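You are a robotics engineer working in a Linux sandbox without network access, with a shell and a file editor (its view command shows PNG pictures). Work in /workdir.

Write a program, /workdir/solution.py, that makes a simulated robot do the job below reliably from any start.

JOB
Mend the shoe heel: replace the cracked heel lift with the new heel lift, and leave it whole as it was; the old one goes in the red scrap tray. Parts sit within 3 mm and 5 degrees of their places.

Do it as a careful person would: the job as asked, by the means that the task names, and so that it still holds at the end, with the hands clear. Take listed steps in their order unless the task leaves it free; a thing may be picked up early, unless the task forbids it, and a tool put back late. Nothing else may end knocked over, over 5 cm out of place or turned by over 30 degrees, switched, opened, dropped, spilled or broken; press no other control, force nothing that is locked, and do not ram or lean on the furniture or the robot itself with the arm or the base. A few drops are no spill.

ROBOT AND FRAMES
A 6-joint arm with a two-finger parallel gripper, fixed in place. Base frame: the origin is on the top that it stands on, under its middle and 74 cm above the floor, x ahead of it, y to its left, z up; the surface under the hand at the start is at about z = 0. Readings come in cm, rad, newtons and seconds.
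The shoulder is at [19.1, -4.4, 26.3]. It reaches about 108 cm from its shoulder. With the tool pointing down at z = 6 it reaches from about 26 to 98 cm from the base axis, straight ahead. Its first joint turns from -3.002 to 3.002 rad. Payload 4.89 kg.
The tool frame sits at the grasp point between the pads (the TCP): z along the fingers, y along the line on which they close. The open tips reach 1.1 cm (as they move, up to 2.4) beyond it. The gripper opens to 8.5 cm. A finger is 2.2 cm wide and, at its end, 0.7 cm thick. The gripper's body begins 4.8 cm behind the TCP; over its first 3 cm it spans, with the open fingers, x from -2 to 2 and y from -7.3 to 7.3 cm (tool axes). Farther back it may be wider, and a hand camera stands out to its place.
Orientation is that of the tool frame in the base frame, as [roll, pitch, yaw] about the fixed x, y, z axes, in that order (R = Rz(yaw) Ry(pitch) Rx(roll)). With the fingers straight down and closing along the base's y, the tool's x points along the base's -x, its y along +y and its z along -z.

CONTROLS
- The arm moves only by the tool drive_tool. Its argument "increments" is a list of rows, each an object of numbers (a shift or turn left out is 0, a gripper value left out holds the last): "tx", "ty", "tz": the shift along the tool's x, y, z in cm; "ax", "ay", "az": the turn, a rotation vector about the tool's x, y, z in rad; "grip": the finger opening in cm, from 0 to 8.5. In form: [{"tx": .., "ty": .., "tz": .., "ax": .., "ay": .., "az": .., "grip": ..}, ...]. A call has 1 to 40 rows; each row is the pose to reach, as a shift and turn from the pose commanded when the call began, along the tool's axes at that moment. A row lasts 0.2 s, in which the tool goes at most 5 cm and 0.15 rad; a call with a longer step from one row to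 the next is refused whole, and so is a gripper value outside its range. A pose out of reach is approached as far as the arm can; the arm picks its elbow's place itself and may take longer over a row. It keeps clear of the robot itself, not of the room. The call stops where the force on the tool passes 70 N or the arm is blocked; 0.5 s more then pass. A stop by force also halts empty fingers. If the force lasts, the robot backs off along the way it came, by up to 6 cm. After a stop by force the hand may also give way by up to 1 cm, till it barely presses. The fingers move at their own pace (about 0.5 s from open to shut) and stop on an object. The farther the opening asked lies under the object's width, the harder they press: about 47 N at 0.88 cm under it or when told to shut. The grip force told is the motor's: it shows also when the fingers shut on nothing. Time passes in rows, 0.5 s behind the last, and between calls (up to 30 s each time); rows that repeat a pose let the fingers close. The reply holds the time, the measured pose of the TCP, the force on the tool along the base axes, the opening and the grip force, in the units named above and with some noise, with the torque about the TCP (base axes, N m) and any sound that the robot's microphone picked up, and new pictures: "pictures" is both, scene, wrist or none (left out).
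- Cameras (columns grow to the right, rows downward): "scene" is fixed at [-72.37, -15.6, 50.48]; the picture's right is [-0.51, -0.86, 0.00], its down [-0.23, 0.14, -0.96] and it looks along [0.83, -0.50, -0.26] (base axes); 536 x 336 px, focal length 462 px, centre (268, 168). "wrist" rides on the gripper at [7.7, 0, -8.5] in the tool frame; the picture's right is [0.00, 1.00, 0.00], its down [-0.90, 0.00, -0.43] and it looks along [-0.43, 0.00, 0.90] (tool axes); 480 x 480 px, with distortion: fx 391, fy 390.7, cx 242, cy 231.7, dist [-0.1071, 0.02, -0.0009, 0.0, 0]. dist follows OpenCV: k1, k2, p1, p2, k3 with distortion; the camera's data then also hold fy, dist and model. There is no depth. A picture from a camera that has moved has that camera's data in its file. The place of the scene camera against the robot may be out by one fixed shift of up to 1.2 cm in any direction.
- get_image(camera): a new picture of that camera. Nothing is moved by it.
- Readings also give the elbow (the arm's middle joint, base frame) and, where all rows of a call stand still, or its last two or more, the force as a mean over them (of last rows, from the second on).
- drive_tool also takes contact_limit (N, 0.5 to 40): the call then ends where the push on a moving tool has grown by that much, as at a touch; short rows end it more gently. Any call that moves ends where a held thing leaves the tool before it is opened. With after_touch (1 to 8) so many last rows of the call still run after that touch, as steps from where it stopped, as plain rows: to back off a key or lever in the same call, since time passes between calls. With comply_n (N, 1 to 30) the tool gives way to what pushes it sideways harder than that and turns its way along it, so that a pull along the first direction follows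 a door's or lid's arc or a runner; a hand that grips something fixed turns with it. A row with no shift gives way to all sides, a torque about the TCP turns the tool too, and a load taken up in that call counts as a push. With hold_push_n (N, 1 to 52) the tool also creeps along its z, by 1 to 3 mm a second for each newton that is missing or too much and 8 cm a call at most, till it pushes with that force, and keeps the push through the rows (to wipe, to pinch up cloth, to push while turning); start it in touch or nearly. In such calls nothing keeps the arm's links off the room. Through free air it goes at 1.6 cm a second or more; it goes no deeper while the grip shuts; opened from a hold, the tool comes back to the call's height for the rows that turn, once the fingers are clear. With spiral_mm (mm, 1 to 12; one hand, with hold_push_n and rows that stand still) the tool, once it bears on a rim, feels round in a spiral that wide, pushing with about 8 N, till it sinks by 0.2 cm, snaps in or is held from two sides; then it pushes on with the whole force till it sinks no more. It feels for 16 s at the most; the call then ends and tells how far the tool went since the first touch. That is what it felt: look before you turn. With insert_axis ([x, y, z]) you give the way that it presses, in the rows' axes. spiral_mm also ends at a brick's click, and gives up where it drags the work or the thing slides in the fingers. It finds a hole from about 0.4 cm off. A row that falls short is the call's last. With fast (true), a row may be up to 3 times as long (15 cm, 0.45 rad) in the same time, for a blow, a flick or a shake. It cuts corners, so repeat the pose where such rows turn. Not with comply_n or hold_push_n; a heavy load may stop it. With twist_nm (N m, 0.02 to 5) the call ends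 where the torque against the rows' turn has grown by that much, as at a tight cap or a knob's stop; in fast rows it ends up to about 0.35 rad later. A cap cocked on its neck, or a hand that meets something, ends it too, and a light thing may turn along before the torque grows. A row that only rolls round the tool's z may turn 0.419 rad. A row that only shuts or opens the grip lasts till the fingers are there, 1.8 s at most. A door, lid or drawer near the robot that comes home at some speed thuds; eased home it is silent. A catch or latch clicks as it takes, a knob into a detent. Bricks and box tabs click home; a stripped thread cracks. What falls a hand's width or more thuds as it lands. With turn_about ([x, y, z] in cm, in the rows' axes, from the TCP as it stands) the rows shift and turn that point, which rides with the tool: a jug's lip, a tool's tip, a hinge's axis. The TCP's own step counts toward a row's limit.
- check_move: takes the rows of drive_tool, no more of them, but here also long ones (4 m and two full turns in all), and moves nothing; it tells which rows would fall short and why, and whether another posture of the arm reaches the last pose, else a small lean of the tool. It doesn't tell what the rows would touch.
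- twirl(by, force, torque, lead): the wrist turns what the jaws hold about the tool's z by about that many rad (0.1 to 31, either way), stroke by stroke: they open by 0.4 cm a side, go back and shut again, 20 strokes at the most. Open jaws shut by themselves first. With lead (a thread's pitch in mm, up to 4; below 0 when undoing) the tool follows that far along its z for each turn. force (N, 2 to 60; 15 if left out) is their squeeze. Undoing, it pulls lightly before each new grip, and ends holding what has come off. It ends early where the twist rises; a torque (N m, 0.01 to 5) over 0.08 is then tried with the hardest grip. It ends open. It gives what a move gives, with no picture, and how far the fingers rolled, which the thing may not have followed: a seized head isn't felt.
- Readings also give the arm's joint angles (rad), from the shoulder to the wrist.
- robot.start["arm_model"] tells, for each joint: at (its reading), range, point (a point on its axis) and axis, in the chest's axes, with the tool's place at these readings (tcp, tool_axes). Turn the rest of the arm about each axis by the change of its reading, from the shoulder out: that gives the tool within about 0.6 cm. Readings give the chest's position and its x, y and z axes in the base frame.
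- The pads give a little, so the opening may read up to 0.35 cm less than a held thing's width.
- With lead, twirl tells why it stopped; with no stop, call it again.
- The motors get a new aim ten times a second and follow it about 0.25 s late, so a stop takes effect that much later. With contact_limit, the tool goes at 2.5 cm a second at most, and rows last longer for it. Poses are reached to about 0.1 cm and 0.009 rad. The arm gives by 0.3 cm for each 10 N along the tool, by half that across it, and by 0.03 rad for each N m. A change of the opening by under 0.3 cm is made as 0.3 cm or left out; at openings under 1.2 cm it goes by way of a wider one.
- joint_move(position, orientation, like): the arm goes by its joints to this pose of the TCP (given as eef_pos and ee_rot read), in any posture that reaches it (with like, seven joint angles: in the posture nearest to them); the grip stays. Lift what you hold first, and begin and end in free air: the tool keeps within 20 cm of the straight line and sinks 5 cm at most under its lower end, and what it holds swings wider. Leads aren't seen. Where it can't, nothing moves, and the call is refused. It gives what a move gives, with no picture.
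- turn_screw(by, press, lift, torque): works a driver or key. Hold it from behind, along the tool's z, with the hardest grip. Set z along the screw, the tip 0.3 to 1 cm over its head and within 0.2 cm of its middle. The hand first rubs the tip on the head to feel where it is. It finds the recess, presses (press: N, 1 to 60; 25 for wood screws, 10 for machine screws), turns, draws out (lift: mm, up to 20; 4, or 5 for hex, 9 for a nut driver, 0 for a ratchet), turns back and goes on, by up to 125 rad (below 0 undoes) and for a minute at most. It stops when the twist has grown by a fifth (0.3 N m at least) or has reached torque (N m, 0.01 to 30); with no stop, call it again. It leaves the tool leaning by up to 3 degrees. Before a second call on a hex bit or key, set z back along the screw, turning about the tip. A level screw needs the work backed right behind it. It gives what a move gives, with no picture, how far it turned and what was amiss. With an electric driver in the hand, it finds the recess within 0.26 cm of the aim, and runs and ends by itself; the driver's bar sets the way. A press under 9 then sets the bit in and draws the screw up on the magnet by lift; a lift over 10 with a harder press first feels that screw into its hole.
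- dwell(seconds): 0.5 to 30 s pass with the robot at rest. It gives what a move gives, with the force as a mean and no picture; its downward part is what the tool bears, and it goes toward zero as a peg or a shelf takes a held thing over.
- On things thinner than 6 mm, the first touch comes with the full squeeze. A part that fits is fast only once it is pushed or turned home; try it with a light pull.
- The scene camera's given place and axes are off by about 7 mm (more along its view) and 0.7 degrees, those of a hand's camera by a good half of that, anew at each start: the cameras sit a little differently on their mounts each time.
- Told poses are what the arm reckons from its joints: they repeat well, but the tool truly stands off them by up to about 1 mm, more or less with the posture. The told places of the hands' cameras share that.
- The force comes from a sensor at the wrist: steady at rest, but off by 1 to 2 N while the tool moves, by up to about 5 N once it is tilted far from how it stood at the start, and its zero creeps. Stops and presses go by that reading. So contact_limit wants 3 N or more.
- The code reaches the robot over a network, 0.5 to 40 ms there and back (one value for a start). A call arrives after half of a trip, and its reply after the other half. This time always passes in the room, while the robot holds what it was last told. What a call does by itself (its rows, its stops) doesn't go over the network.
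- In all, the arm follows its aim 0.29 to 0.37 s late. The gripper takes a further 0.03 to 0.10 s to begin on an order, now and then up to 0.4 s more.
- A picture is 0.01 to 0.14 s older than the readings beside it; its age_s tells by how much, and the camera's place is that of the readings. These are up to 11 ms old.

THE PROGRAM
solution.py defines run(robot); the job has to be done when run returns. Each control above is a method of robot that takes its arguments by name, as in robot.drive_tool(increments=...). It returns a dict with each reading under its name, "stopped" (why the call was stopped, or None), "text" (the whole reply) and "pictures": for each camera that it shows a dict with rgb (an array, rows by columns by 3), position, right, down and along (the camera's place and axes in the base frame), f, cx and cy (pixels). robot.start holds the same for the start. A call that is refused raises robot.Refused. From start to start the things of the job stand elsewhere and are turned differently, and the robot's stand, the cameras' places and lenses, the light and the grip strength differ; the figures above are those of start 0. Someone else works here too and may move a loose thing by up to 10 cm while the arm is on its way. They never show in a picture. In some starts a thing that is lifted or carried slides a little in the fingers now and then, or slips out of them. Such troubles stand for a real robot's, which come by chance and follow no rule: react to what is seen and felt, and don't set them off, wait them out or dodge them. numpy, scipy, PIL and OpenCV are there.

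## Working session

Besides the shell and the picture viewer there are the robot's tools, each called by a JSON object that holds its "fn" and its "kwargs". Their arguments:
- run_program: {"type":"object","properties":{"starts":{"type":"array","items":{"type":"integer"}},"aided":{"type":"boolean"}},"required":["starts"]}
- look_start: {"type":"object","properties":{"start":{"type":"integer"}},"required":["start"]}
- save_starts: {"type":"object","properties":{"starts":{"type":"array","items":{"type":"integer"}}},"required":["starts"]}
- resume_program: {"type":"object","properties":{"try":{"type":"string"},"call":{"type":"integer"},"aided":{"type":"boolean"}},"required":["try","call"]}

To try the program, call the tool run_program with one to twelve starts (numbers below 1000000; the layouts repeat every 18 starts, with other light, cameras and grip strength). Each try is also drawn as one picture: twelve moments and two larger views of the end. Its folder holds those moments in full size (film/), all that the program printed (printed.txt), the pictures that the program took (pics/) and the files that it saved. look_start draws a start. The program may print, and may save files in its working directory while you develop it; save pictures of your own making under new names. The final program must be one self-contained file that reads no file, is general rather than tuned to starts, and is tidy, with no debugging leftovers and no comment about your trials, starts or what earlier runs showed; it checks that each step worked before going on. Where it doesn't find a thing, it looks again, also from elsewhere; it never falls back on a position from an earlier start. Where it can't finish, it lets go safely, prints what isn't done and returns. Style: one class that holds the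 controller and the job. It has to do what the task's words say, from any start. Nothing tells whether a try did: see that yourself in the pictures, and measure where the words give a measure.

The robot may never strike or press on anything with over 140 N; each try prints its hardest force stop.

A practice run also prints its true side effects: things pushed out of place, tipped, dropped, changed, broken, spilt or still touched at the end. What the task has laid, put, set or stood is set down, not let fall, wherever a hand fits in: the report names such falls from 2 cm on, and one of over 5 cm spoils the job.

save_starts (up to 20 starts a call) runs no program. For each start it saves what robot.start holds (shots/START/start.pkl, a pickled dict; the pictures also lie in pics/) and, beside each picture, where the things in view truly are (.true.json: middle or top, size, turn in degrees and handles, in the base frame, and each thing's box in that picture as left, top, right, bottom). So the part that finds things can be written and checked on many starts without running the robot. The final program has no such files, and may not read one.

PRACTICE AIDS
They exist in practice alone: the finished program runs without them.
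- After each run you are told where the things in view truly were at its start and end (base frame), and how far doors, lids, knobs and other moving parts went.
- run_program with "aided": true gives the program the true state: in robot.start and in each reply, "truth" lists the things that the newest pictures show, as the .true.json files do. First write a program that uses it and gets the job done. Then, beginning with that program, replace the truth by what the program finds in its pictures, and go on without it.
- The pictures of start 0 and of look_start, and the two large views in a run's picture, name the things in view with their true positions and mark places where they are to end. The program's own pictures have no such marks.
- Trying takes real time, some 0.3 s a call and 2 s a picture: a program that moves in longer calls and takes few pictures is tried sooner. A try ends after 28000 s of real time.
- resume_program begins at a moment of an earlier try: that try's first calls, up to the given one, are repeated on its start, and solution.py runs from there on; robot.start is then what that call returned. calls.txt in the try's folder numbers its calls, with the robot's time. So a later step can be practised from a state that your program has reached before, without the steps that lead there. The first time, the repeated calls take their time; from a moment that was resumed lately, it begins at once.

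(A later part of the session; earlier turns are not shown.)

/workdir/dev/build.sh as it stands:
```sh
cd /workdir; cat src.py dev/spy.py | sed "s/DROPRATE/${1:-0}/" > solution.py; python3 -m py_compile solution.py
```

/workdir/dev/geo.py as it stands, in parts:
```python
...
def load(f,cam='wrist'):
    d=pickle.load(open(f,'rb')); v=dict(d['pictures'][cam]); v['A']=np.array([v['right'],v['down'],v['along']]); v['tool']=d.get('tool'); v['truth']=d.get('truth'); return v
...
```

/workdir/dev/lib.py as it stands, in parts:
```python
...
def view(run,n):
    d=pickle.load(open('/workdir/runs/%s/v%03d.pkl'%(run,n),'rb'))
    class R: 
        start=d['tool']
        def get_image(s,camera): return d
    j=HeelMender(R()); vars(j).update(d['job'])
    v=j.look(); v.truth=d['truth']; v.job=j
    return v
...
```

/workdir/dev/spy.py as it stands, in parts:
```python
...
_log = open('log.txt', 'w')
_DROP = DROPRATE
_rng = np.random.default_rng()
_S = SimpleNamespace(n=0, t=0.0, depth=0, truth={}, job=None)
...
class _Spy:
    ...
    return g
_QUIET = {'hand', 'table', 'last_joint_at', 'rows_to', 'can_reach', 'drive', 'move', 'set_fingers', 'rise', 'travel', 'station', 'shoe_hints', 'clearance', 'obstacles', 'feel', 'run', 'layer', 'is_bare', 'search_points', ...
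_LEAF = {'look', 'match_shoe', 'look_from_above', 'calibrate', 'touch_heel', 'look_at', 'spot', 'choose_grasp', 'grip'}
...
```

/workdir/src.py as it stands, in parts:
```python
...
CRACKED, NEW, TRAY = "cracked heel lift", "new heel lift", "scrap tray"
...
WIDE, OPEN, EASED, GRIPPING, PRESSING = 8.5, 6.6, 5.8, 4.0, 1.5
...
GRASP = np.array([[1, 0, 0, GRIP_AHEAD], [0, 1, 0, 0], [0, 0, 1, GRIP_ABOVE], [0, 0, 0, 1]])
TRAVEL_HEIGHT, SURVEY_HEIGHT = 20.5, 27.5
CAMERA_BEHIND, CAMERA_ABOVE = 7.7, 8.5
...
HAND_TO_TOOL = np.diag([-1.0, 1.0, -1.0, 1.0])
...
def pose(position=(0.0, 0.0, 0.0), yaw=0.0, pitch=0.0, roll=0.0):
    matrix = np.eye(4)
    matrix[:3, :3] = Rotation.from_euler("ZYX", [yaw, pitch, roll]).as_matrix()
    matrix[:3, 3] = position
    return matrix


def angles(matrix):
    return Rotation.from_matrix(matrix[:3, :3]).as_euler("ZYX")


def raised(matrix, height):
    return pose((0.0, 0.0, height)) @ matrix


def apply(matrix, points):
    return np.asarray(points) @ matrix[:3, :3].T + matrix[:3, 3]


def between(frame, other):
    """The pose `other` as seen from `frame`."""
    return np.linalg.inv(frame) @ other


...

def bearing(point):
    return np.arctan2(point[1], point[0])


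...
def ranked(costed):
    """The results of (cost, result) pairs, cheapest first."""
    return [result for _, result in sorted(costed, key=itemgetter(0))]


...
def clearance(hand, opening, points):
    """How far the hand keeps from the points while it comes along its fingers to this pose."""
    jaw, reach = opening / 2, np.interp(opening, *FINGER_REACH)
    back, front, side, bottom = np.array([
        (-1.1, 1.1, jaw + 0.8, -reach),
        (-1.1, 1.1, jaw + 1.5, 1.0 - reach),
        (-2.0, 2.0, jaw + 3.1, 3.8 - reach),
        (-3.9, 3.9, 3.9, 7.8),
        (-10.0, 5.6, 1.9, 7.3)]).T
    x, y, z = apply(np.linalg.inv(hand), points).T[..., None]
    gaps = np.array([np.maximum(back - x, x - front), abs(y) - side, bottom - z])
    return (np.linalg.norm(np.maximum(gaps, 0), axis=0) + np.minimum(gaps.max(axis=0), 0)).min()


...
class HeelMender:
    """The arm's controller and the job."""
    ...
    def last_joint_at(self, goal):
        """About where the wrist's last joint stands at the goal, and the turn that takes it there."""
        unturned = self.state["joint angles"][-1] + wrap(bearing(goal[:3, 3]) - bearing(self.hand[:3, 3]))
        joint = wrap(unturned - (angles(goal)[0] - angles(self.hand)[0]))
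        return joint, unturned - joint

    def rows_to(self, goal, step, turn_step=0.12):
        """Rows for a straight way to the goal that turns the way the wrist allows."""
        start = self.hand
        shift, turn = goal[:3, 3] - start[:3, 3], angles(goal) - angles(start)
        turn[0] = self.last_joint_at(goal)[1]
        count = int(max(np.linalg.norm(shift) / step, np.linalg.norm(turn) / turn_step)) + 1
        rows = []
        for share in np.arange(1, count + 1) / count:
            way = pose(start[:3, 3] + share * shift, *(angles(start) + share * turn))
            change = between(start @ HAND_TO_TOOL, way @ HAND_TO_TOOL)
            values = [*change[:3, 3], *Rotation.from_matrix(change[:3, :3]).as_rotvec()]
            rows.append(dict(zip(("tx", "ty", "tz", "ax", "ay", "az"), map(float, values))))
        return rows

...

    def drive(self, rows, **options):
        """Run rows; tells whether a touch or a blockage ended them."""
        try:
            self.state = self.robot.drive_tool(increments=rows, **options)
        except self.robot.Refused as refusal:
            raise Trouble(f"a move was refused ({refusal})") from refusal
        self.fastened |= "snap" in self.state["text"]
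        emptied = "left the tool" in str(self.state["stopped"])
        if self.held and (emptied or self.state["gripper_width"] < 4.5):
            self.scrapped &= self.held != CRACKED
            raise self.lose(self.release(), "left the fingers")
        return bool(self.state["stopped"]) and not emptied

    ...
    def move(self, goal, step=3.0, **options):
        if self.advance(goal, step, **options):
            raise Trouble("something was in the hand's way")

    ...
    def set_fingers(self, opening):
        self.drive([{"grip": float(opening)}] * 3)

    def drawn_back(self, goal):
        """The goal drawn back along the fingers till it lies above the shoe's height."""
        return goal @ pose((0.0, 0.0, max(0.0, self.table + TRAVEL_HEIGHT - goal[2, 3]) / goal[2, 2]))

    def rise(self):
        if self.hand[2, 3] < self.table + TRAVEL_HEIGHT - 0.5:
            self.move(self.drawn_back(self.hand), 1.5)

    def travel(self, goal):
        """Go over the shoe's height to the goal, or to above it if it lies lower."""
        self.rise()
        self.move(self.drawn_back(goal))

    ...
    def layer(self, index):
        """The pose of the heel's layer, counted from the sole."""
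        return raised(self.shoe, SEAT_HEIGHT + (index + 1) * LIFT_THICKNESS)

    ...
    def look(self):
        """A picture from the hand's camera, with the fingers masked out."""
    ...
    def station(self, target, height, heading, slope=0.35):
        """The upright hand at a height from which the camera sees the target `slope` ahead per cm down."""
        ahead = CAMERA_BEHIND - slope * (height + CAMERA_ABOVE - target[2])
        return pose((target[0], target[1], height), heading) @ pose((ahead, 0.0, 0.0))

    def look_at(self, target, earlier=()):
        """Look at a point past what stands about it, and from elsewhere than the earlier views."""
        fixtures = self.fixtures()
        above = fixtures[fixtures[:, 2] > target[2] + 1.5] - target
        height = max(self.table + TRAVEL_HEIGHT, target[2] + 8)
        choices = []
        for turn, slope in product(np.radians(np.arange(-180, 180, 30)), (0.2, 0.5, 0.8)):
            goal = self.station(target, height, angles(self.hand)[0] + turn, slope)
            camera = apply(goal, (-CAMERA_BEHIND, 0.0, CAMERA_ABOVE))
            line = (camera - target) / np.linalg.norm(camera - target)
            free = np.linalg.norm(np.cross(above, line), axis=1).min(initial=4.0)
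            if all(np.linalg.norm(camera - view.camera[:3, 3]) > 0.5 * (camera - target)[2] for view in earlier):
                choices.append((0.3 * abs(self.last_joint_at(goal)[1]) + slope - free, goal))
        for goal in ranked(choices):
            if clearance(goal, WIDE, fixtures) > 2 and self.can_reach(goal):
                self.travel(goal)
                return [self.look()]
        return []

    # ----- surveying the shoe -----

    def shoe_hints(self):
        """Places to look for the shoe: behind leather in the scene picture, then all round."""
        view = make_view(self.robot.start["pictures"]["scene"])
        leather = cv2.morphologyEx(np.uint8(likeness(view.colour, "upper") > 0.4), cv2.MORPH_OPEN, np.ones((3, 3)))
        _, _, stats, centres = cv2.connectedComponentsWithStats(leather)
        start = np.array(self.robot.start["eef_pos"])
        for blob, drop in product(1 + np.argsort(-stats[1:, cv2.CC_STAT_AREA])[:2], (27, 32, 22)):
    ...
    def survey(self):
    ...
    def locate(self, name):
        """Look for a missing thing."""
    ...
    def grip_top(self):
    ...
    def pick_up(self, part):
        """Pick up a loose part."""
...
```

```bash
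cd /workdir && sed -n '250,275p' runs/013_start10/calls.txt | cut -c1-200; grep -n "" runs/013_start10/log.txt | sed -n '/ 234 /,$p' | head -50 | cut -c1-170
```

```text
250 375.7 s get_image
251 378.8 s drive_tool
252 380.2 s drive_tool
253 383.9 s drive_tool
254 385.8 s drive_tool
255 385.8 s get_image
256 387.5 s drive_tool
257 389.4 s drive_tool
258 395.1 s drive_tool
259 396.6 s drive_tool
260 398.4 s drive_tool
261 398.5 s get_image
262 398.5 s check_move
263 400.4 s drive_tool
264 401.7 s drive_tool
265 408.3 s drive_tool
266 408.4 s get_image
267 411.5 s drive_tool
268 412.9 s drive_tool
269 416.6 s drive_tool
270 418.1 s drive_tool
271 418.1 s get_image
272 419.8 s drive_tool
273 421.7 s drive_tool
274 426.0 s drive_tool
275 427.4 s drive_tool
```

```bash
cd /workdir && awk '$1>=139 && $1<=196' runs/013_start14/log.txt | cut -c1-170; ls runs/013_start14 | head -60 | tr '\n' ' '
```

```text
139   203    look_at RAISED Trouble('the cracked heel lift left the fingers')
139   203   find_tray RAISED Trouble('the cracked heel lift left the fingers')
139   203  locate RAISED Trouble('the cracked heel lift left the fingers')
139   203 scrap RAISED Trouble('the cracked heel lift left the fingers')
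139   203 locate(scrap tray)
140   205  find_tray()
143   206      TRUTH dark heel lift S[-1.15 -8.47 1.12|-5.8 -0.0 0.0] tilt 0
143   206      TRUTH cracked heel lift S[4.05 -9.16 1.13|173.2 0.0 -0.0] tilt 180
143   206   look_at([82.97 15.54  0.87]) -> (view143) 
143   206   spot(scrap tray, view143) -> (0.82, S[17.04 -10.42 2.40|0.2 -0.0 0.0]) 
143   206  find_tray -> True 
143   206 place S[17.04 -10.42 2.40|0.2 -0.0 0.0] []
143   206 locate(cracked heel lift)
144   208  find_on_table(cracked heel lift)
147   210   look_at([76.44 16.61  0.87]) -> (view147) 
147   210   spot(cracked heel lift, view147) -> (0.43, S[4.77 -9.16 1.00|170.2 0.0 -0.0]) 
150   211   look_at([70.61 16.79  0.87]) -> (view150) 
153   213   look_at([70.61 16.79  0.87], (view150)) -> (view153) 
153   213   identify(cracked heel lift, (view150, view153), (S[3.97 -9.17 1.40|170.2 0.0 -0.0]))
153   213    rest (view150, view153) S[3.97 -9.17 1.40|170.2 0.0 -0.0] -> (0.82, S[4.13 -9.25 1.32|173.6 -12.3 -0.6])
153   213    colour [ 0.06  0.07 -0.48] cracked heel lift
153   213    colour [ 0.07  0.08 -0.42] cracked heel lift
153   213   identify -> S[4.13 -9.25 1.32|173.6 -12.3 -0.6] 
153   213  find_on_table -> True 
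153   213 place S[4.13 -9.25 1.32|173.6 -12.3 -0.6] []
153   213 pick_up(cracked heel lift)
154   213  choose_grasp(cracked heel lift) -> S[4.42 -9.29 2.66|83.5 -0.6 12.3] 
158   226  fit (view158) S[4.13 -9.25 1.32|173.6 -12.3 -0.6] -> (0.43, S[4.18 -9.24 1.31|175.3 -12.3 -0.9])
158   226 pick_up RAISED Trouble('the cracked heel lift is not where it was')
158   226 locate(cracked heel lift)
160   230  find_on_table(cracked heel lift)
163   232   look_at([69.98 16.71  0.87]) -> (view163) 
163   232   spot(cracked heel lift, view163) -> (0.62, S[4.12 -9.22 1.00|-179.8 0.0 -0.0]) 
166   234   look_at([69.97 16.74  0.88], (view163)) -> (view166) 
166   234   identify(cracked heel lift, (view163, view166), (S[4.12 -9.22 0.90|-179.8 0.0 -0.0]))
166   234    rest (view163, view166) S[4.12 -9.22 0.90|-179.8 0.0 -0.0] -> (0.93, S[4.05 -9.04 0.77|173.2 0.0 -0.0])
166   234    colour [ 0.06  0.07 -0.52] cracked heel lift
166   234    colour [ 0.06  0.08 -0.31] cracked heel lift
166   234   identify -> S[4.05 -9.04 0.77|173.2 0.0 -0.0] 
166   234  find_on_table -> True 
166   234 place S[4.05 -9.04 1.00|173.2 0.0 -0.0] []
166   234 pick_up(cracked heel lift)
166   234  choose_grasp(cracked heel lift) -> None 
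166   234  drag(cracked heel lift)
170   246      * drive_tool S[4.07 -9.08 6.83|0.3 0.2 0.0] F [0.1, 0.2, 0.5] w 1.44 0.2 ['stopped in row 30: the force on the tool changed by as much as was ask']
170   246  drag RAISED Trouble("something was in the hand's way")
170   246 pick_up RAISED Trouble("something was in the hand's way")
170   246 locate(cracked heel lift)
172   250  find_on_table(cracked heel lift)
175   252   look_at([69.9  16.92  0.87]) -> (view175) 
175   252   spot(cracked heel lift, view175) -> (0.61, S[4.07 -9.16 1.00|170.2 0.0 -0.0]) 
178   254   look_at([69.92 16.8   0.88], (view175)) -> (view178) 
178   254   identify(cracked heel lift, (view175, view178), (S[4.07 -9.16 1.40|170.2 0.0 -0.0]))
178   254    rest (view175, view178) S[4.07 -9.16 1.40|170.2 0.0 -0.0] -> (0.90, S[4.13 -9.25 1.29|174.4 -11.6 -2.5])
178   254    colour [ 0.06  0.07 -0.49] cracked heel lift
178   254    colour [ 0.07  0.08 -0.41] cracked heel lift
178   254   identify -> S[4.13 -9.25 1.29|174.4 -11.6 -2.5] 
178   254  find_on_table -> True 
178   254 place S[4.13 -9.25 1.29|174.4 -11.6 -2.5] []
178   254 pick_up(cracked heel lift)
179   254  choose_grasp(cracked heel lift) -> S[4.40 -9.34 2.64|83.9 -2.4 11.6] 
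183   266  fit (view183) S[4.13 -9.25 1.29|174.4 -11.6 -2.5] -> (0.38, S[4.17 -9.29 1.28|175.1 -11.5 -2.6])
183   266 pick_up RAISED Trouble('the cracked heel lift is not where it was')
183   266 locate(cracked heel lift)
185   271  find_on_table(cracked heel lift)
188   272   look_at([69.98 16.7   0.87]) -> (view188) 
188   272   spot(cracked heel lift, view188) -> (0.62, S[4.09 -9.23 1.00|170.2 0.0 -0.0]) 
191   275   look_at([69.93 16.73  0.87], (view188)) -> (view191) 
191   275   identify(cracked heel lift, (view188, view191), (S[4.09 -9.43 0.90|-179.8 0.0 -0.0]))
191   275    rest (view188, view191) S[4.09 -9.43 0.90|-179.8 0.0 -0.0] -> (0.93, S[4.04 -9.18 0.96|173.2 0.0 -0.0])
191   275    colour [ 0.06  0.07 -0.52] cracked heel lift
191   275    colour [ 0.06  0.08 -0.31] cracked heel lift
191   275   identify -> S[4.04 -9.18 0.96|173.2 0.0 -0.0] 
191   275  find_on_table -> True 
191   275 place S[4.04 -9.18 1.00|173.2 0.0 -0.0] []
191   275 pick_up(cracked heel lift)
191   275  choose_grasp(cracked heel lift) -> None 
191   275  drag(cracked heel lift)
195   287      * drive_tool S[4.08 -9.22 6.42|0.5 -0.2 0.8] F [0.1, -0.3, -0.1] w 1.47 0.1 ['stopped in row 31: the force on the tool changed by as much as was ask']
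195   287  drag RAISED Trouble("something was in the hand's way")
195   287 pick_up RAISED Trouble("something was in the hand's way")
195   287 locate(cracked heel lift)
calls.txt film film.png log.txt pics printed.txt solution.py start.pkl v003.pkl v006.pkl v009.pkl v012.pkl v015.pkl v018.pkl v021.pkl v024.pkl v032.pkl v036.pkl v039.pkl v042.pkl v051.pkl v058.pkl v069.pkl v072.pkl v077.pkl v085.pkl v088.pkl v091.pkl v105.pkl v108.pkl v111.pkl v114.pkl v123.pkl v130.pkl v143.pkl v147.pkl v150.pkl v153.pkl v158.pkl v163.pkl v166.pkl v175.pkl v178.pkl v183.pkl v188.pkl v191.pkl v200.pkl v203.pkl v208.pkl v213.pkl v216.pkl v225.pkl v228.pkl v233.pkl v238.pkl v241.pkl v250.pkl v253.pkl v258.pkl v263.pkl 
```

```bash
cd /workdir && awk '$1>=290' runs/013_start10/log.txt | head -40 | cut -c1-170; sed -n '318,330p' runs/013_start10/calls.txt | tr '\n' ';'
```

```text
290   454     TRUE IN HAND B[0.88 -0.01 -1.38|-180.0 0.0 -0.2] tilt 0
290   454  set_down(S[0.75 -12.00 2.38|180.0 0.2 0.0], 6.60)
292   465      * drive_tool S[0.79 -11.99 2.39|-179.9 0.3 0.2] F [0.1, -0.2, 1.0] w 4.75 48.9 ['stopped in row 16: the force on the tool changed by as much as was ask']
294   470 pick_up(rubber heel tip)
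298   470  choose_grasp(rubber heel tip) -> S[0.70 -12.00 2.38|180.0 0.0 0.0] 
302   480     TRUTH black rubber heel tip S[-0.06 -12.03 1.02|0.1 0.0 -0.0] tilt 0
302   480  fit (view302) S[-0.00 -12.00 1.00|0.0 0.0 -0.0] -> (1.00, S[0.01 -11.99 1.00|0.4 -0.0 0.0])
302   480  colour [ 0.   -0.02 -1.39] rubber heel tip
304   485  grip(rubber heel tip, S[0.01 -11.99 1.00|0.4 -0.0 0.0]) -> None 
304   485  in_hand B[0.72 0.00 -1.44|-180.0 -0.2 0.0] hand S[0.74 -11.93 2.44|-179.9 -0.2 -0.1]
305   489 park()
327   492     TRUE IN HAND B[0.81 -0.02 -1.44|-179.9 -0.2 0.3] tilt 0
327   492  set_down(S[2.50 -13.48 2.43|-134.2 -0.2 -0.0], 6.60)
329   503      * drive_tool S[2.47 -13.50 2.42|-134.0 -0.1 -0.2] F [0.6, -0.1, 1.0] w 4.75 50.0 ['stopped in row 16: the force on the tool changed by as much as was ask']
331   508 pick_up(rubber heel tip)
335   508  choose_grasp(rubber heel tip) -> S[2.49 -13.50 2.38|-134.2 0.0 0.0] 
339   517     TRUTH black rubber heel tip S[1.94 -14.03 1.02|46.1 0.0 0.0] tilt 0
339   517  fit (view339) S[2.00 -14.00 1.00|45.8 0.0 0.0] -> (1.00, S[1.91 -14.01 1.00|45.9 -0.0 0.0])
339   517  colour [ 0.   -0.03 -1.44] rubber heel tip
341   522  grip(rubber heel tip, S[1.91 -14.01 1.00|45.9 -0.0 0.0]) -> None 
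341   522  in_hand B[0.64 0.00 -1.39|180.0 0.3 0.0] hand S[2.35 -13.54 2.40|-133.9 0.3 0.1]
342   526 park()
1050   526 park RAISED Trouble('no free spot was found on the table')
1050   526 park()
1838   526 park RAISED Trouble('no free spot was found on the table')
1838   526 park()
2626   526 park RAISED Trouble('no free spot was found on the table')
318 488.9 s check_move;319 488.9 s check_move;320 488.9 s check_move;321 489.0 s check_move;322 489.0 s check_move;323 489.0 s check_move;324 489.0 s check_move;325 489.0 s check_move;326 491.5 s drive_tool;327 491.5 s get_image;328 499.2 s drive_tool;329 502.9 s drive_tool;330 504.4 s drive_tool;
```

```bash
cd /workdir && cat > dev/probe.py <<'EOF'

import pickle
def run(robot):
    j = HeelMender(robot)
    j.shoe = pose((75.9, 14.1, 14.0), np.radians(-90))
    print(robot.start['joint angles'])
    for spot in [(0,-12,1),(2,-14,1)]:
      for yaw in (0, 0.8, -0.8, 3.14, 2.3, -2.3):
        goal = j.shoe @ pose(spot, yaw) @ GRASP
        rows = j.rows_to(goal, 15.0, 0.8)
        rows = j.rows_to(raised(j.drawn_back(goal), 0.5), 15.0, 0.8) + rows[-1:]
        print(spot, yaw, np.round(j.last_joint_at(goal),2), len(rows), robot.check_move(increments=rows)['text'][:330].replace('\n',' '))
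EOF
cat src.py dev/probe.py > solution.py; python3 -c "
import pickle
d=pickle.load(open('runs/013_start10/start.pkl','rb'))
for k in d['arm_model']['joints'] if isinstance(d['arm_model'],dict) and 'joints' in d['arm_model'] else [d['arm_model']]: print(k)"
```

```text
{'at': [-0.83305, -0.19722, 0.0, 1.54514, 1.34862, 1.5708, -0.8327], 'range': [[-2.96706, 2.96706], [-1.65806, 1.95477], [0.0, 0.0], [0.03491, 2.86234], [-1.15192, 4.76475], [-2.96706, 2.96706], [-3.05433, 3.05433]], 'point': [[6.0, 0.0, 0.0], [16.21, 9.28, 0.0], [16.21, 9.28, 0.0], [0.91, 6.64, 41.68], [26.63, -21.65, 50.35], [36.03, -13.11, 50.35], [42.76, -20.52, 40.35]], 'axis': [[0.0, 0.0, 1.0], [0.74, 0.6726, 0.0], [0.0, 0.0, 0.0], [0.74, 0.6726, 0.0], [-0.74, -0.6726, 0.0], [-0.6726, 0.74, -0.0008], [0.0005, -0.0006, -1.0]], 'slides': [False, False, False, False, False, False, False], 'tcp': [42.76, -20.53, 26.15], 'tool_axes': [[-1.0, 0.0005, -0.0005], [0.0005, 1.0, -0.0006], [0.0005, -0.0006, -1.0]]}
```

{"fn": "resume_program", "kwargs": {"try": "013_start10", "call": 342, "aided": true}}

```text
start 10: the program ran to its end; ended at 526 s after 12 calls; force stops 0; side effects: heel tip is still touched; picture: runs/015_start10/film.png
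truly, at the start (base frame, cm): new heel lift middle [69.6, 29.2, 14.5], turned -30.0 degrees; pale heel lift middle [75.9, 14.1, 27.3], turned -90.0 degrees; dark heel lift middle [75.9, 14.1, 28.3], turned -90.0 degrees; black rubber heel tip middle [75.9, 14.1, 29.3], turned -90.0 degrees; cracked heel lift middle [75.9, 14.1, 26.3], turned -90.0 degrees; heel scrap top [65.4, -3.0, 14.4], turned -90.0 degrees
truly, at the end (base frame, cm): new heel lift middle [75.9, 14.1, 26.3], turned -90.0 degrees; pale heel lift middle [75.9, 14.1, 27.3], turned -90.0 degrees; dark heel lift middle [75.9, 14.1, 28.3], turned -90.0 degrees; black rubber heel tip middle [61.8, 12.2, 32.5], turned -44.0 degrees; cracked heel lift middle [64.6, -3.2, 14.9], turned -30.0 degrees; heel scrap top [65.4, -3.0, 14.4], turned -90.0 degrees; red scrap tray middle [65.4, -3.0, 15.2], turned -90.0 degrees; leaflet middle [93.6, 4.3, 27.3], turned -97.0 degrees; letter e type middle [71.7, 47.3, 16.0], turned -90.0 degrees; letter s type middle [77.1, 47.3, 16.0], turned -90.0 degrees; type board middle [74.4, 50.0, 14.6], turned -90.0 degrees
[-0.026, 0.187, 0.0, 1.627, 1.817, 1.576, -2.402]
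(0, -12, 1) 0 [ 1.56 -3.94] 6 would fall short: row 4, 5, 6 (row 4: joint 6 at its end (1 is at the shoulder); short by 0.2 cm and 2.443 rad; another posture of the arm reaches the last pose)
(0, -12, 1) 0.8 [ 0.76 -3.14] 5 would fall short: row 4, 5 (row 4: joint 6 at its end (1 is at the shoulder); short by 0.2 cm and 2.443 rad; another posture of the arm reaches the last pose)
(0, -12, 1) -0.8 [ 2.37 -4.74] 7 would fall short: row 4, 5, 6, 7 (row 4: joint 6 at its end (1 is at the shoulder); short by 0.1 cm and 2.443 rad; another posture of the arm reaches the last pose)
(0, -12, 1) 3.14 [-1.56 -0.8 ] 3 every row is in reach
(0, -12, 1) 2.3 [-0.72 -1.64] 4 every row is in reach
(0, -12, 1) -2.3 [-2.4   0.04] 2 every row is in reach
(2, -14, 1) 0 [ 1.54 -3.94] 6 would fall short: row 4, 5, 6 (row 4: joint 6 at its end (1 is at the shoulder); short by 0.2 cm and 2.461 rad; another posture of the arm reaches the last pose)
(2, -14, 1) 0.8 [ 0.74 -3.14] 5 would fall short: row 4, 5 (row 4: joint 6 at its end (1 is at the shoulder); short by 0.2 cm and 2.478 rad; another posture of the arm reaches the last pose)
(2, -14, 1) -0.8 [ 2.34 -4.74] 7 would fall short: row 4, 5, 6, 7 (row 4: joint 6 at its end (1 is at the shoulder); short by 0.1 cm and 2.461 rad; another posture of the arm reaches the last pose)
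(2, -14, 1) 3.14 [-1.58 -0.8 ] 3 every row is in reach
(2, -14, 1) 2.3 [-0.75 -1.64] 4 every row is in reach
(2, -14, 1) -2.3 [-2.43  0.04] 2 every row is in reach
```

```bash
cd /workdir && python3 - <<'EOF'
s=open('src.py').read()
old=s[s.index('    def rows_to(self'):s.index('    def drive(self')]
new='''    def row_to(self, goal):
        change = between(self.hand @ HAND_TO_TOOL, goal @ HAND_TO_TOOL)
        values = [*change[:3, 3], *Rotation.from_matrix(change[:3, :3]).as_rotvec()]
        return dict(zip(("tx", "ty", "tz", "ax", "ay", "az"), map(float, values)))

    def rows_to(self, goal, step):
        """Rows for a straight way to the goal that turns the way the wrist allows."""
        start = self.hand
        shift, turn = goal[:3, 3] - start[:3, 3], angles(goal) - angles(start)
        turn[0] = self.last_joint_at(goal)[1]
        count = int(max(np.linalg.norm(shift) / step, np.linalg.norm(turn) / 0.12)) + 1
        return [self.row_to(pose(start[:3, 3] + share * shift, *(angles(start) + share * turn)))
                for share in np.arange(1, count + 1) / count]

    def can_reach(self, goal):
        """Whether the last joint turns far enough, and the other joints reach the goal and the way to it."""
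        joint = self.last_joint_at(goal)[0]
        if abs(joint) > 2.85:
            return False
        goal = goal @ pose(yaw=joint - self.state["joint angles"][-1])
        way = [goal] if self.shoe is None else [raised(self.drawn_back(goal), 0.5), goal]
        return "fall short" not in self.robot.check_move(increments=[*map(self.row_to, way)])["text"]

'''
s=s.replace(old,new)
s=s.replace("""        (-2.0, 2.0, jaw + 3.1, 3.8 - reach),
""","""        (-2.0, 2.0, jaw + 3.1, 3.8 - reach),
        (-2.0, 2.0, 6.2 + 0.28 * jaw, 4.0),
""")
old=s[s.index('    def look_at(self'):s.index('    # ----- surveying the shoe')]
new='''    def look_at(self, target, earlier=()):
        """Look at a point past what stands about it, and from another side than the earlier views."""
        fixtures = self.fixtures()
        above = fixtures[fixtures[:, 2] > target[2] + 1.5] - target
        height = max(self.table + TRAVEL_HEIGHT, target[2] + 8)
        used = [unit(view.camera[:3, 3] - target) for view in earlier]
        choices = []
        for turn, slope in product(np.radians(np.arange(-180, 180, 20)), (0.2, 0.5, 0.8)):
            goal = self.station(target, height, angles(self.hand)[0] + turn, slope)
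            line = unit(apply(goal, (-CAMERA_BEHIND, 0.0, CAMERA_ABOVE)) - target)
            free = np.linalg.norm(np.cross(above, line), axis=1).min(initial=3.5)
            novelty = min([0.7, *(np.linalg.norm(line - other) for other in used)])
            choices.append((0.2 * abs(self.last_joint_at(goal)[1]) + slope - free - 6 * novelty, goal))
        for goal in ranked(choices):
            if clearance(goal, WIDE, fixtures) > 2 and self.can_reach(goal):
                self.travel(goal)
                return [self.look()]
        return []

'''
s=s.replace(old,new)
s=s.replace('''def bearing(point):''','''def unit(vector):
    return vector / np.linalg.norm(vector, axis=-1, keepdims=True)


def bearing(point):''')
open('src.py','w').write(s)
s=open('dev/spy.py').read()
s=s.replace("_QUIET = {","_QUIET = {'row_to', ")
open('dev/spy.py','w').write(s)
EOF
cat > dev/collect.py <<'EOF'

def run(robot):
    j = _S.job = HeelMender(_Spy(robot))
    j.survey()
    cases = []
    def true(part):
        for cam in ('wrist', 'scene'):
            for t in robot.get_image(camera=cam).get('truth') or []:
                if part in t['name'] and 'centre' in t: return np.add(t['centre'], (0, 0, 0.5))
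    side = np.sign(between(j.shoe, np.eye(4))[1, 3])
    j.missing = [TRAY, NEW]
    for n in (TRAY, NEW):
        try: j.locate(n)
        except Trouble: pass
    for k in range(5):
        try:
            if k < 4:
                j.grip_top(); j.move(raised(j.hand, 2.0), 0.3); j.rise()
            else:
                j.locate(NEW) if NEW in j.missing else None
                j.pick_up(NEW)
            part = j.held
            if k == 4 or (k == 3 and _rng.random() < 0.3): at = j.layer(3) @ pose((_rng.uniform(-1.5, 3), _rng.uniform(-1.5, 1.5), 0))
            elif _rng.random() < 0.3: at = pose((*apply(j.places[TRAY], (_rng.uniform(-6, 6), _rng.uniform(-5, 5), 0))[:2], j.layer(3)[2, 3]), angles(j.shoe)[0])
            else: at = j.layer(3) @ pose((_rng.uniform(-6, 6), side * _rng.uniform(4, 9), 0))
            j.travel(at @ GRASP); j.held = None
            j.set_fingers(5.7); j.set_fingers(WIDE)
        except Trouble as t:
            print(t)
            if not j.missing: continue
            part = j.missing.pop(); j.rise(); j.set_fingers(WIDE); at = j.places[part]
        views = j.look_at(np.array([*at[:2, 3], j.table + (1 if k < 4 else 14)]))
        p = true(part)
        if p is None: print('not seen', part); continue
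        views = []
        for _ in range(4): views += j.look_at(p + _rng.normal(0, 0.5, 3), views)
        cases.append((part, [v.n for v in views]))
        _pk.dump(cases, open('cases.pkl', 'wb'))
        if k == 3 and p[2] > j.table + 10: break
EOF
cat src.py dev/spy.py dev/collect.py | sed "s/DROPRATE/0/" > solution.py; python3 -m py_compile solution.py
```

```text
(no output)
```

{"fn": "run_program", "kwargs": {"starts": [18,19,20,21,22,23,24,29,31,34], "aided": true}}

```text
start 18: the program ran to its end; ended at 174 s after 127 calls; force stops 0; side effects: none; picture: runs/016_start18/film.png
truly, at the start (base frame, cm): new heel lift middle [23.6, -54.1, 0.5], turned 148.0 degrees; pale heel lift middle [30.9, -60.9, 13.3], turned -90.0 degrees; dark heel lift middle [30.9, -60.9, 14.3], turned -90.0 degrees; black rubber heel tip middle [30.9, -60.9, 15.3], turned -90.0 degrees; cracked heel lift middle [30.9, -60.9, 12.3], turned -90.0 degrees; heel scrap top [20.4, -78.0, 0.4], turned -90.0 degrees
truly, at the end (base frame, cm): new heel lift middle [23.6, -54.1, 0.5], turned 148.0 degrees; pale heel lift middle [30.9, -60.9, 13.3], turned -90.0 degrees; dark heel lift middle [30.9, -60.9, 14.3], turned -90.0 degrees; black rubber heel tip middle [30.9, -60.9, 15.4], turned -91.0 degrees; cracked heel lift middle [30.9, -60.9, 12.3], turned -90.0 degrees; heel scrap top [20.4, -78.0, 0.4], turned -90.0 degrees; red scrap tray middle [20.4, -78.0, 1.2], turned -90.0 degrees; leaflet middle [51.5, -60.3, 13.3], turned -74.0 degrees; letter e type middle [26.7, -27.7, 2.0], turned -90.0 degrees; letter s type middle [32.1, -27.7, 2.0], turned -90.0 degrees; letter o type middle [21.3, -27.7, 2.0], turned -90.0 degrees
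the rubber heel tip left the fingers
the dark heel lift is not on top of the heel
the pale heel lift is not on top of the heel
the cracked heel lift is not on top of the heel

start 19: the program ran to its end; ended at 236 s after 171 calls; force stops 0; side effects: heel worn was dropped, not set down; picture: runs/016_start19/film.png
truly, at the start (base frame, cm): new heel lift middle [80.1, -30.2, 14.5], turned -119.0 degrees; pale heel lift middle [70.7, -43.7, 27.3], turned -135.0 degrees; dark heel lift middle [70.7, -43.7, 28.3], turned -135.0 degrees; black rubber heel tip middle [70.7, -43.7, 29.3], turned -135.0 degrees; cracked heel lift middle [70.7, -43.7, 26.3], turned -135.0 degrees; heel scrap top [51.2, -48.4, 14.4], turned -135.0 degrees
truly, at the end (base frame, cm): new heel lift middle [69.0, -45.3, 28.4], turned -132.0 degrees; pale heel lift middle [48.7, -50.0, 14.9], turned -149.0 degrees; dark heel lift middle [64.5, -34.9, 14.5], turned -152.0 degrees; black rubber heel tip middle [52.8, -45.3, 14.9], turned -132.0 degrees; cracked heel lift middle [65.1, -37.3, 15.5], turned -161.0 degrees; heel scrap top [51.2, -48.4, 14.4], turned -135.0 degrees; red scrap tray middle [51.2, -48.4, 15.2], turned -135.0 degrees; leaflet middle [77.7, -63.4, 27.3], turned -133.0 degrees; letter s type middle [95.0, -21.1, 16.0], turned -135.0 degrees; type board middle [95.0, -17.2, 14.6], turned -135.0 degrees

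start 20: the program ran to its end; ended at 198 s after 141 calls; force stops 0; side effects: none; picture: runs/016_start20/film.png
truly, at the start (base frame, cm): new heel lift middle [46.1, -35.2, 0.5], turned 81.0 degrees; pale heel lift middle [64.9, -28.3, 13.3], turned -45.0 degrees; dark heel lift middle [64.9, -28.3, 14.3], turned -45.0 degrees; black rubber heel tip middle [64.9, -28.3, 15.3], turned -45.0 degrees; cracked heel lift middle [64.9, -28.3, 12.3], turned -45.0 degrees; heel scrap top [69.6, -47.8, 0.4], turned -45.0 degrees; leaflet middle [78.1, -8.6, 13.3], turned -40.0 degrees; letter e type middle [38.5, -7.8, 2.0], turned -45.0 degrees; letter s type middle [42.3, -4.0, 2.0], turned -45.0 degrees
truly, at the end (base frame, cm): new heel lift middle [42.8, -36.4, 0.5], turned 133.0 degrees; pale heel lift middle [66.1, -38.0, 1.3], turned -135.0 degrees; dark heel lift middle [58.4, -31.6, 1.6], turned -45.0 degrees; black rubber heel tip middle [54.0, -32.8, 0.5], turned -25.0 degrees; cracked heel lift middle [64.9, -28.3, 12.3], turned -45.0 degrees; heel scrap top [69.6, -47.8, 0.4], turned -45.0 degrees; leaflet middle [78.1, -8.6, 13.3], turned -40.0 degrees; red scrap tray middle [69.6, -47.8, 1.2], turned -45.0 degrees; letter e type middle [38.5, -7.8, 2.0], turned -45.0 degrees; letter o type middle [34.6, -11.6, 2.0], turned -45.0 degrees; type board middle [38.5, -4.0, 0.6], turned -45.0 degrees
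the cracked heel lift left the fingers

start 21: the program ran to its end; ended at 238 s after 173 calls; force stops 0; side effects: heel worn was dropped, not set down; picture: runs/016_start21/film.png
truly, at the start (base frame, cm): new heel lift middle [19.9, -46.0, 0.5], turned -168.0 degrees; pale heel lift middle [30.9, -60.9, 13.3], turned -90.0 degrees; dark heel lift middle [30.9, -60.9, 14.3], turned -90.0 degrees; black rubber heel tip middle [30.9, -60.9, 15.3], turned -90.0 degrees; cracked heel lift middle [30.9, -60.9, 12.3], turned -90.0 degrees; heel scrap top [20.4, -78.0, 0.4], turned -90.0 degrees; leaflet middle [54.0, -64.8, 13.3], turned -89.0 degrees; letter s type middle [32.1, -27.7, 2.0], turned -90.0 degrees; letter e type middle [26.7, -27.7, 2.0], turned -90.0 degrees; letter o type middle [21.3, -27.7, 2.0], turned -90.0 degrees; type board middle [29.4, -25.0, 0.6], turned -90.0 degrees; blank type space middle [32.1, -22.3, 1.8], turned -90.0 degrees; letter l type middle [37.5, -22.3, 2.0], turned -90.0 degrees
truly, at the end (base frame, cm): new heel lift middle [16.6, -59.1, 1.0], turned -180.0 degrees; pale heel lift middle [21.0, -66.5, 0.5], turned 14.0 degrees; dark heel lift middle [21.6, -59.5, 0.5], turned -87.0 degrees; black rubber heel tip middle [26.6, -68.1, 1.7], turned -65.0 degrees; cracked heel lift middle [22.0, -53.9, 1.0], turned -129.0 degrees; heel scrap top [20.4, -78.0, 0.4], turned -90.0 degrees; leaflet middle [54.0, -64.8, 13.3], turned -89.0 degrees; type board middle [29.4, -25.0, 0.6], turned -90.0 degrees; red scrap tray middle [20.4, -78.0, 1.2], turned -90.0 degrees

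start 22: the program ran to its end; ended at 257 s after 169 calls; force stops 0; side effects: heel worn was dropped, not set down; picture: runs/016_start22/film.png
truly, at the start (base frame, cm): new heel lift middle [49.4, -22.2, 0.5], turned -117.0 degrees; pale heel lift middle [57.8, -28.3, 13.3], turned -45.0 degrees; dark heel lift middle [57.8, -28.3, 14.3], turned -45.0 degrees; black rubber heel tip middle [57.8, -28.3, 15.3], turned -45.0 degrees; cracked heel lift middle [57.8, -28.3, 12.3], turned -45.0 degrees; heel scrap top [62.5, -47.8, 0.4], turned -45.0 degrees
truly, at the end (base frame, cm): new heel lift middle [52.6, -17.7, 0.5], turned -105.0 degrees; pale heel lift middle [64.6, -48.8, 0.9], turned -51.0 degrees; dark heel lift middle [54.2, -38.7, 1.1], turned -52.0 degrees; black rubber heel tip middle [49.3, -38.8, 0.5], turned -94.0 degrees; cracked heel lift middle [63.3, -54.7, 2.9], turned -45.0 degrees; heel scrap top [62.5, -47.8, 0.4], turned -45.0 degrees; red scrap tray middle [62.5, -47.8, 1.2], turned -45.0 degrees; leaflet middle [72.0, -10.5, 13.3], turned -47.0 degrees; letter e type middle [31.4, -7.8, 2.0], turned -45.0 degrees; letter s type middle [35.2, -4.0, 2.0], turned -45.0 degrees; type board middle [31.4, -4.0, 0.6], turned -45.0 degrees; blank type space middle [31.4, -0.1, 1.8], turned -45.0 degrees; letter l type middle [35.2, 3.7, 2.0], turned -45.0 degrees
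the new heel lift left the fingers

start 23: the program ran to its end; ended at 258 s after 171 calls; force stops 0; side effects: heel worn was dropped, not set down; picture: runs/016_start23/film.png
truly, at the start (base frame, cm): new heel lift middle [53.0, -18.9, 14.5], turned -152.0 degrees; pale heel lift middle [67.2, -33.1, 27.3], turned -135.0 degrees; dark heel lift middle [67.2, -33.1, 28.3], turned -135.0 degrees; black rubber heel tip middle [67.2, -33.1, 29.3], turned -135.0 degrees; cracked heel lift middle [67.2, -33.1, 26.3], turned -135.0 degrees; heel scrap top [47.7, -37.8, 14.4], turned -135.0 degrees
truly, at the end (base frame, cm): new heel lift middle [64.5, -37.1, 26.9], turned 58.0 degrees; pale heel lift middle [62.3, -24.9, 14.5], turned -48.0 degrees; dark heel lift middle [54.6, -26.6, 14.5], turned -98.0 degrees; black rubber heel tip middle [55.3, -45.8, 14.5], turned -108.0 degrees; cracked heel lift middle [56.4, -25.5, 15.5], turned -149.0 degrees; heel scrap top [47.7, -37.7, 14.4], turned -135.0 degrees; leaflet middle [76.8, -53.8, 27.3], turned -134.0 degrees; red scrap tray middle [47.7, -37.7, 15.2], turned -135.0 degrees

start 24: the program ran to its end; ended at 187 s after 136 calls; force stops 0; side effects: none; picture: runs/016_start24/film.png
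truly, at the start (base frame, cm): new heel lift middle [57.1, -17.0, 14.5], turned -168.0 degrees; pale heel lift middle [70.7, -29.5, 27.3], turned -135.0 degrees; dark heel lift middle [70.7, -29.5, 28.3], turned -135.0 degrees; black rubber heel tip middle [70.7, -29.5, 29.3], turned -135.0 degrees; cracked heel lift middle [70.7, -29.5, 26.3], turned -135.0 degrees; heel scrap top [51.2, -34.2, 14.4], turned -135.0 degrees
truly, at the end (base frame, cm): new heel lift middle [57.1, -17.0, 14.5], turned -168.0 degrees; pale heel lift middle [70.8, -29.5, 27.3], turned -135.0 degrees; dark heel lift middle [62.3, -42.5, 14.5], turned 117.0 degrees; black rubber heel tip middle [67.7, -18.6, 14.5], turned -105.0 degrees; cracked heel lift middle [70.7, -29.5, 26.3], turned -135.0 degrees; heel scrap top [51.2, -34.2, 14.4], turned -135.0 degrees; leaflet middle [84.3, -45.2, 27.3], turned -145.0 degrees; red scrap tray middle [51.2, -34.2, 15.2], turned -135.0 degrees; letter s type middle [95.0, -6.9, 16.0], turned -135.0 degrees; letter e type middle [91.2, -3.1, 16.0], turned -135.0 degrees; letter o type middle [87.4, 0.7, 16.0], turned -135.0 degrees; type board middle [95.0, -3.1, 14.6], turned -135.0 degrees
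the pale heel lift left the fingers
the cracked heel lift is not on top of the heel

start 29: the program ran to its end; ended at 172 s after 123 calls; force stops 0; side effects: heel worn was dropped, not set down; picture: runs/016_start29/film.png
truly, at the start (base frame, cm): new heel lift middle [22.8, -54.2, 0.5], turned 164.0 degrees; pale heel lift middle [25.9, -65.9, 13.3], turned -90.0 degrees; dark heel lift middle [25.9, -65.9, 14.3], turned -90.0 degrees; black rubber heel tip middle [25.9, -65.9, 15.3], turned -90.0 degrees; cracked heel lift middle [25.9, -65.9, 12.3], turned -90.0 degrees; heel scrap top [15.4, -83.0, 0.4], turned -90.0 degrees
truly, at the end (base frame, cm): 
not seen dark heel lift
not seen pale heel lift
not seen cracked heel lift
something was in the hand's way
not seen new heel lift

start 31: the program ran to its end; ended at 248 s after 171 calls; force stops 0; side effects: heel worn was dropped, not set down; picture: runs/016_start31/film.png
truly, at the start (base frame, cm): new heel lift middle [55.6, 12.5, 0.5], turned -121.0 degrees; pale heel lift middle [75.9, 25.9, 13.3], turned 0.0 degrees; dark heel lift middle [75.9, 25.9, 14.3], turned 0.0 degrees; black rubber heel tip middle [75.9, 25.9, 15.3], turned 0.0 degrees; cracked heel lift middle [75.9, 25.9, 12.3], turned 0.0 degrees
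truly, at the end (base frame, cm): new heel lift middle [66.0, 29.2, 0.5], turned 4.0 degrees; pale heel lift middle [68.9, 23.1, 1.6], turned -14.0 degrees; dark heel lift middle [73.0, 13.1, 0.9], turned 166.0 degrees; black rubber heel tip middle [75.3, 19.4, 2.5], turned -14.0 degrees; cracked heel lift middle [78.5, 13.3, 0.9], turned -18.0 degrees; heel scrap top [75.2, 14.0, 0.4], turned -16.0 degrees; leaflet middle [71.7, 47.5, 13.3], turned 14.0 degrees; letter s type middle [42.7, 27.1, 2.0], turned 0.0 degrees; letter l type middle [37.3, 32.5, 2.0], turned 0.0 degrees; letter e type middle [42.7, 21.7, 2.0], turned 0.0 degrees; blank type space middle [37.3, 27.1, 1.8], turned 0.0 degrees; type board middle [40.0, 24.4, 0.6], turned 0.0 degrees; letter d type middle [37.3, 21.7, 2.0], turned 0.0 degrees; letter o type middle [42.7, 16.3, 2.0], turned 0.0 degrees; red scrap tray middle [75.2, 14.0, 1.2], turned -16.0 degrees; letter m type middle [37.3, 16.3, 2.0], turned 0.0 degrees

start 34: the program ran to its end; ended at 239 s after 174 calls; force stops 0; side effects: heel worn was dropped, not set down; picture: runs/016_start34/film.png
truly, at the start (base frame, cm): new heel lift middle [63.8, -27.1, 14.5], turned 35.0 degrees; pale heel lift middle [70.7, -50.8, 27.3], turned -135.0 degrees; dark heel lift middle [70.7, -50.8, 28.3], turned -135.0 degrees; black rubber heel tip middle [70.7, -50.8, 29.3], turned -135.0 degrees; cracked heel lift middle [70.7, -50.8, 26.3], turned -135.0 degrees; heel scrap top [64.6, -42.3, 14.4], turned 33.0 degrees
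truly, at the end (base frame, cm): new heel lift middle [68.5, -55.1, 26.9], turned 33.0 degrees; pale heel lift middle [68.1, -41.7, 15.9], turned -143.0 degrees; dark heel lift middle [62.0, -42.7, 15.6], turned -113.0 degrees; black rubber heel tip middle [66.0, -42.3, 14.9], turned 48.0 degrees; cracked heel lift middle [60.5, -40.5, 16.9], turned -129.0 degrees; heel scrap top [64.6, -42.3, 14.4], turned 33.0 degrees; leaflet middle [84.6, -68.6, 27.3], turned -147.0 degrees; red scrap tray middle [64.6, -42.3, 15.2], turned 33.0 degrees; letter s type middle [95.0, -28.1, 16.0], turned -135.0 degrees; letter e type middle [91.2, -24.3, 16.0], turned -135.0 degrees; letter o type middle [87.4, -20.5, 16.0], turned -135.0 degrees
```

```bash
cd /workdir && cut -c1-190 runs/016_start29/log.txt | awk '$1>=30' | head -60
```

```text
 32    49   look_at([ 15.55 -82.61   0.92]) -> (view32) 
 32    49  find_tray -> True (1.4s)
 32    49 place S[17.16 -10.56 2.40|-180.0 0.0 -0.0] ['cracked heel lift', 'pale heel lift', 'dark heel lift', 'rubber heel tip']
 32    49 locate(new heel lift)
 33    50  find_on_table(new heel lift)
 36    54   look_at([ 22.89 -54.2    0.92]) -> (view36) 
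 36    54   spot(new heel lift, view36) -> (0.87, S[-11.73 -3.14 1.00|-100.0 0.0 0.0]) 
 39    58   look_at([ 22.78 -54.13   0.91], (view36)) -> (view39) 
 39    58   identify(new heel lift, (view36, view39), (S[-11.73 -2.94 1.40|-110.0 0.0 0.0]))
 39    58    rest (view36, view39) S[-11.73 -2.94 1.40|-110.0 0.0 0.0] -> (1.00, S[-11.72 -3.05 1.04|-106.3 0.0 0.0])
 39    58    colour [ 0.48  0.45 -1.08] new heel lift
 39    58    colour [ 0.49  0.44 -1.  ] new heel lift
 39    58   identify -> S[-11.72 -3.05 1.04|-106.3 0.0 0.0] 
 39    58  find_on_table -> True (1.1s)
 39    58 place S[-11.72 -3.05 1.00|-106.3 0.0 0.0] ['cracked heel lift', 'pale heel lift', 'dark heel lift', 'rubber heel tip']
 42    64 colour [ 0.   -0.03 -1.57] rubber heel tip
 44    68 grip(rubber heel tip, S[-0.00 -0.00 15.80|0.0 0.0 -0.0]) -> None 
 44    68 in_hand B[-0.66 0.00 -1.51|0.0 -0.1 0.0] hand S[0.66 -0.03 17.31|0.2 0.1 -0.3]
 45    71    * drive_tool S[0.68 -0.01 19.19|0.2 0.2 -0.2] F [-0.4, -0.2, -0.4] w 4.99 37.5 ['heard: pop']
 52    78    TRUTH black rubber heel tip S[-2.97 3.08 2.28|72.0 -0.0 -0.0] tilt 0
 52    78 look_at([ 17.98 -62.28   0.92]) -> (view52) 
 55    81 look_at([ 28.99 -64.19   2.46], ()) -> (view55) 
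 58    84 look_at([ 29.05 -63.15   2.7 ], (view55)) -> (view58) 
 61    90 look_at([ 29.37 -62.59   1.77], (view55, view58)) -> (view61) 
 64    92 look_at([ 29.32 -63.42   1.83], (view55, view58, view61)) -> (view64) 
 67    98 colour [ 0.33  0.25 -1.54] dark heel lift
 69   102 grip(dark heel lift, S[-0.00 -0.00 14.80|0.0 0.0 -0.0]) -> None 
 69   102 in_hand B[-0.68 0.00 -1.46|0.0 0.0 0.0] hand S[0.68 0.01 16.26|-0.3 -0.0 -0.6]
 73   110    * drive_tool S[14.57 -14.07 20.40|0.3 -0.1 0.1] F [0.2, -0.5, 0.1] w 5.71 0.0 ['heard: thud']
 77   113 look_at([ 11.8  -79.74   0.92]) -> (view77) 
 80   117 colour [ 0.17  0.3  -0.35] pale heel lift
 82   122 grip(pale heel lift, S[-0.00 -0.00 13.80|0.0 0.0 -0.0]) -> None 
 82   122 in_hand B[-0.74 0.00 -1.43|0.0 0.0 0.0] hand S[0.74 -0.03 15.23|-0.3 -0.0 0.1]
 86   129    * drive_tool S[-2.46 -7.11 20.55|0.2 -0.0 -0.4] F [1.0, -0.9, -0.1] w 5.71 0.0 ['heard: thud']
 90   132 look_at([ 18.82 -62.71   0.92]) -> (view90) 
 93   135 colour [ 0.06  0.08 -0.62] cracked heel lift
 95   140 grip(cracked heel lift, S[-0.00 -0.00 12.80|0.0 0.0 -0.0]) -> None 
 95   140 in_hand B[-0.72 0.00 -1.43|0.0 0.4 0.0] hand S[0.71 -0.05 14.24|0.3 -0.4 -0.1]
 99   148    * drive_tool S[5.56 -6.70 20.48|-0.3 0.3 -0.1] F [0.6, -0.2, 0.4] w 5.71 0.0 ['heard: thud']
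103   150 look_at([ 19.25 -70.71   0.92]) -> (view103) 
103   150 pick_up(new heel lift)
104   150  choose_grasp(new heel lift) -> S[-11.92 -3.73 2.38|-106.3 0.0 0.0] 
108   163  fit (view108) S[-11.72 -3.05 1.00|-106.3 0.0 0.0] -> (1.00, S[-11.80 -3.02 1.00|-108.3 0.0 0.0])
108   163  colour [ 0.49  0.46 -1.21] new heel lift
109   166     * drive_tool S[-11.98 -3.63 2.71|-108.1 -0.2 0.3] F [-0.4, 0.0, 1.2] w 6.65 0.1 ['stopped in row 10: the force on the tool changed by as much as was ask']
109   166 pick_up RAISED Trouble("something was in the hand's way")
114   172 look_at([ 22.87 -54.14  13.92]) -> (view114) 
```

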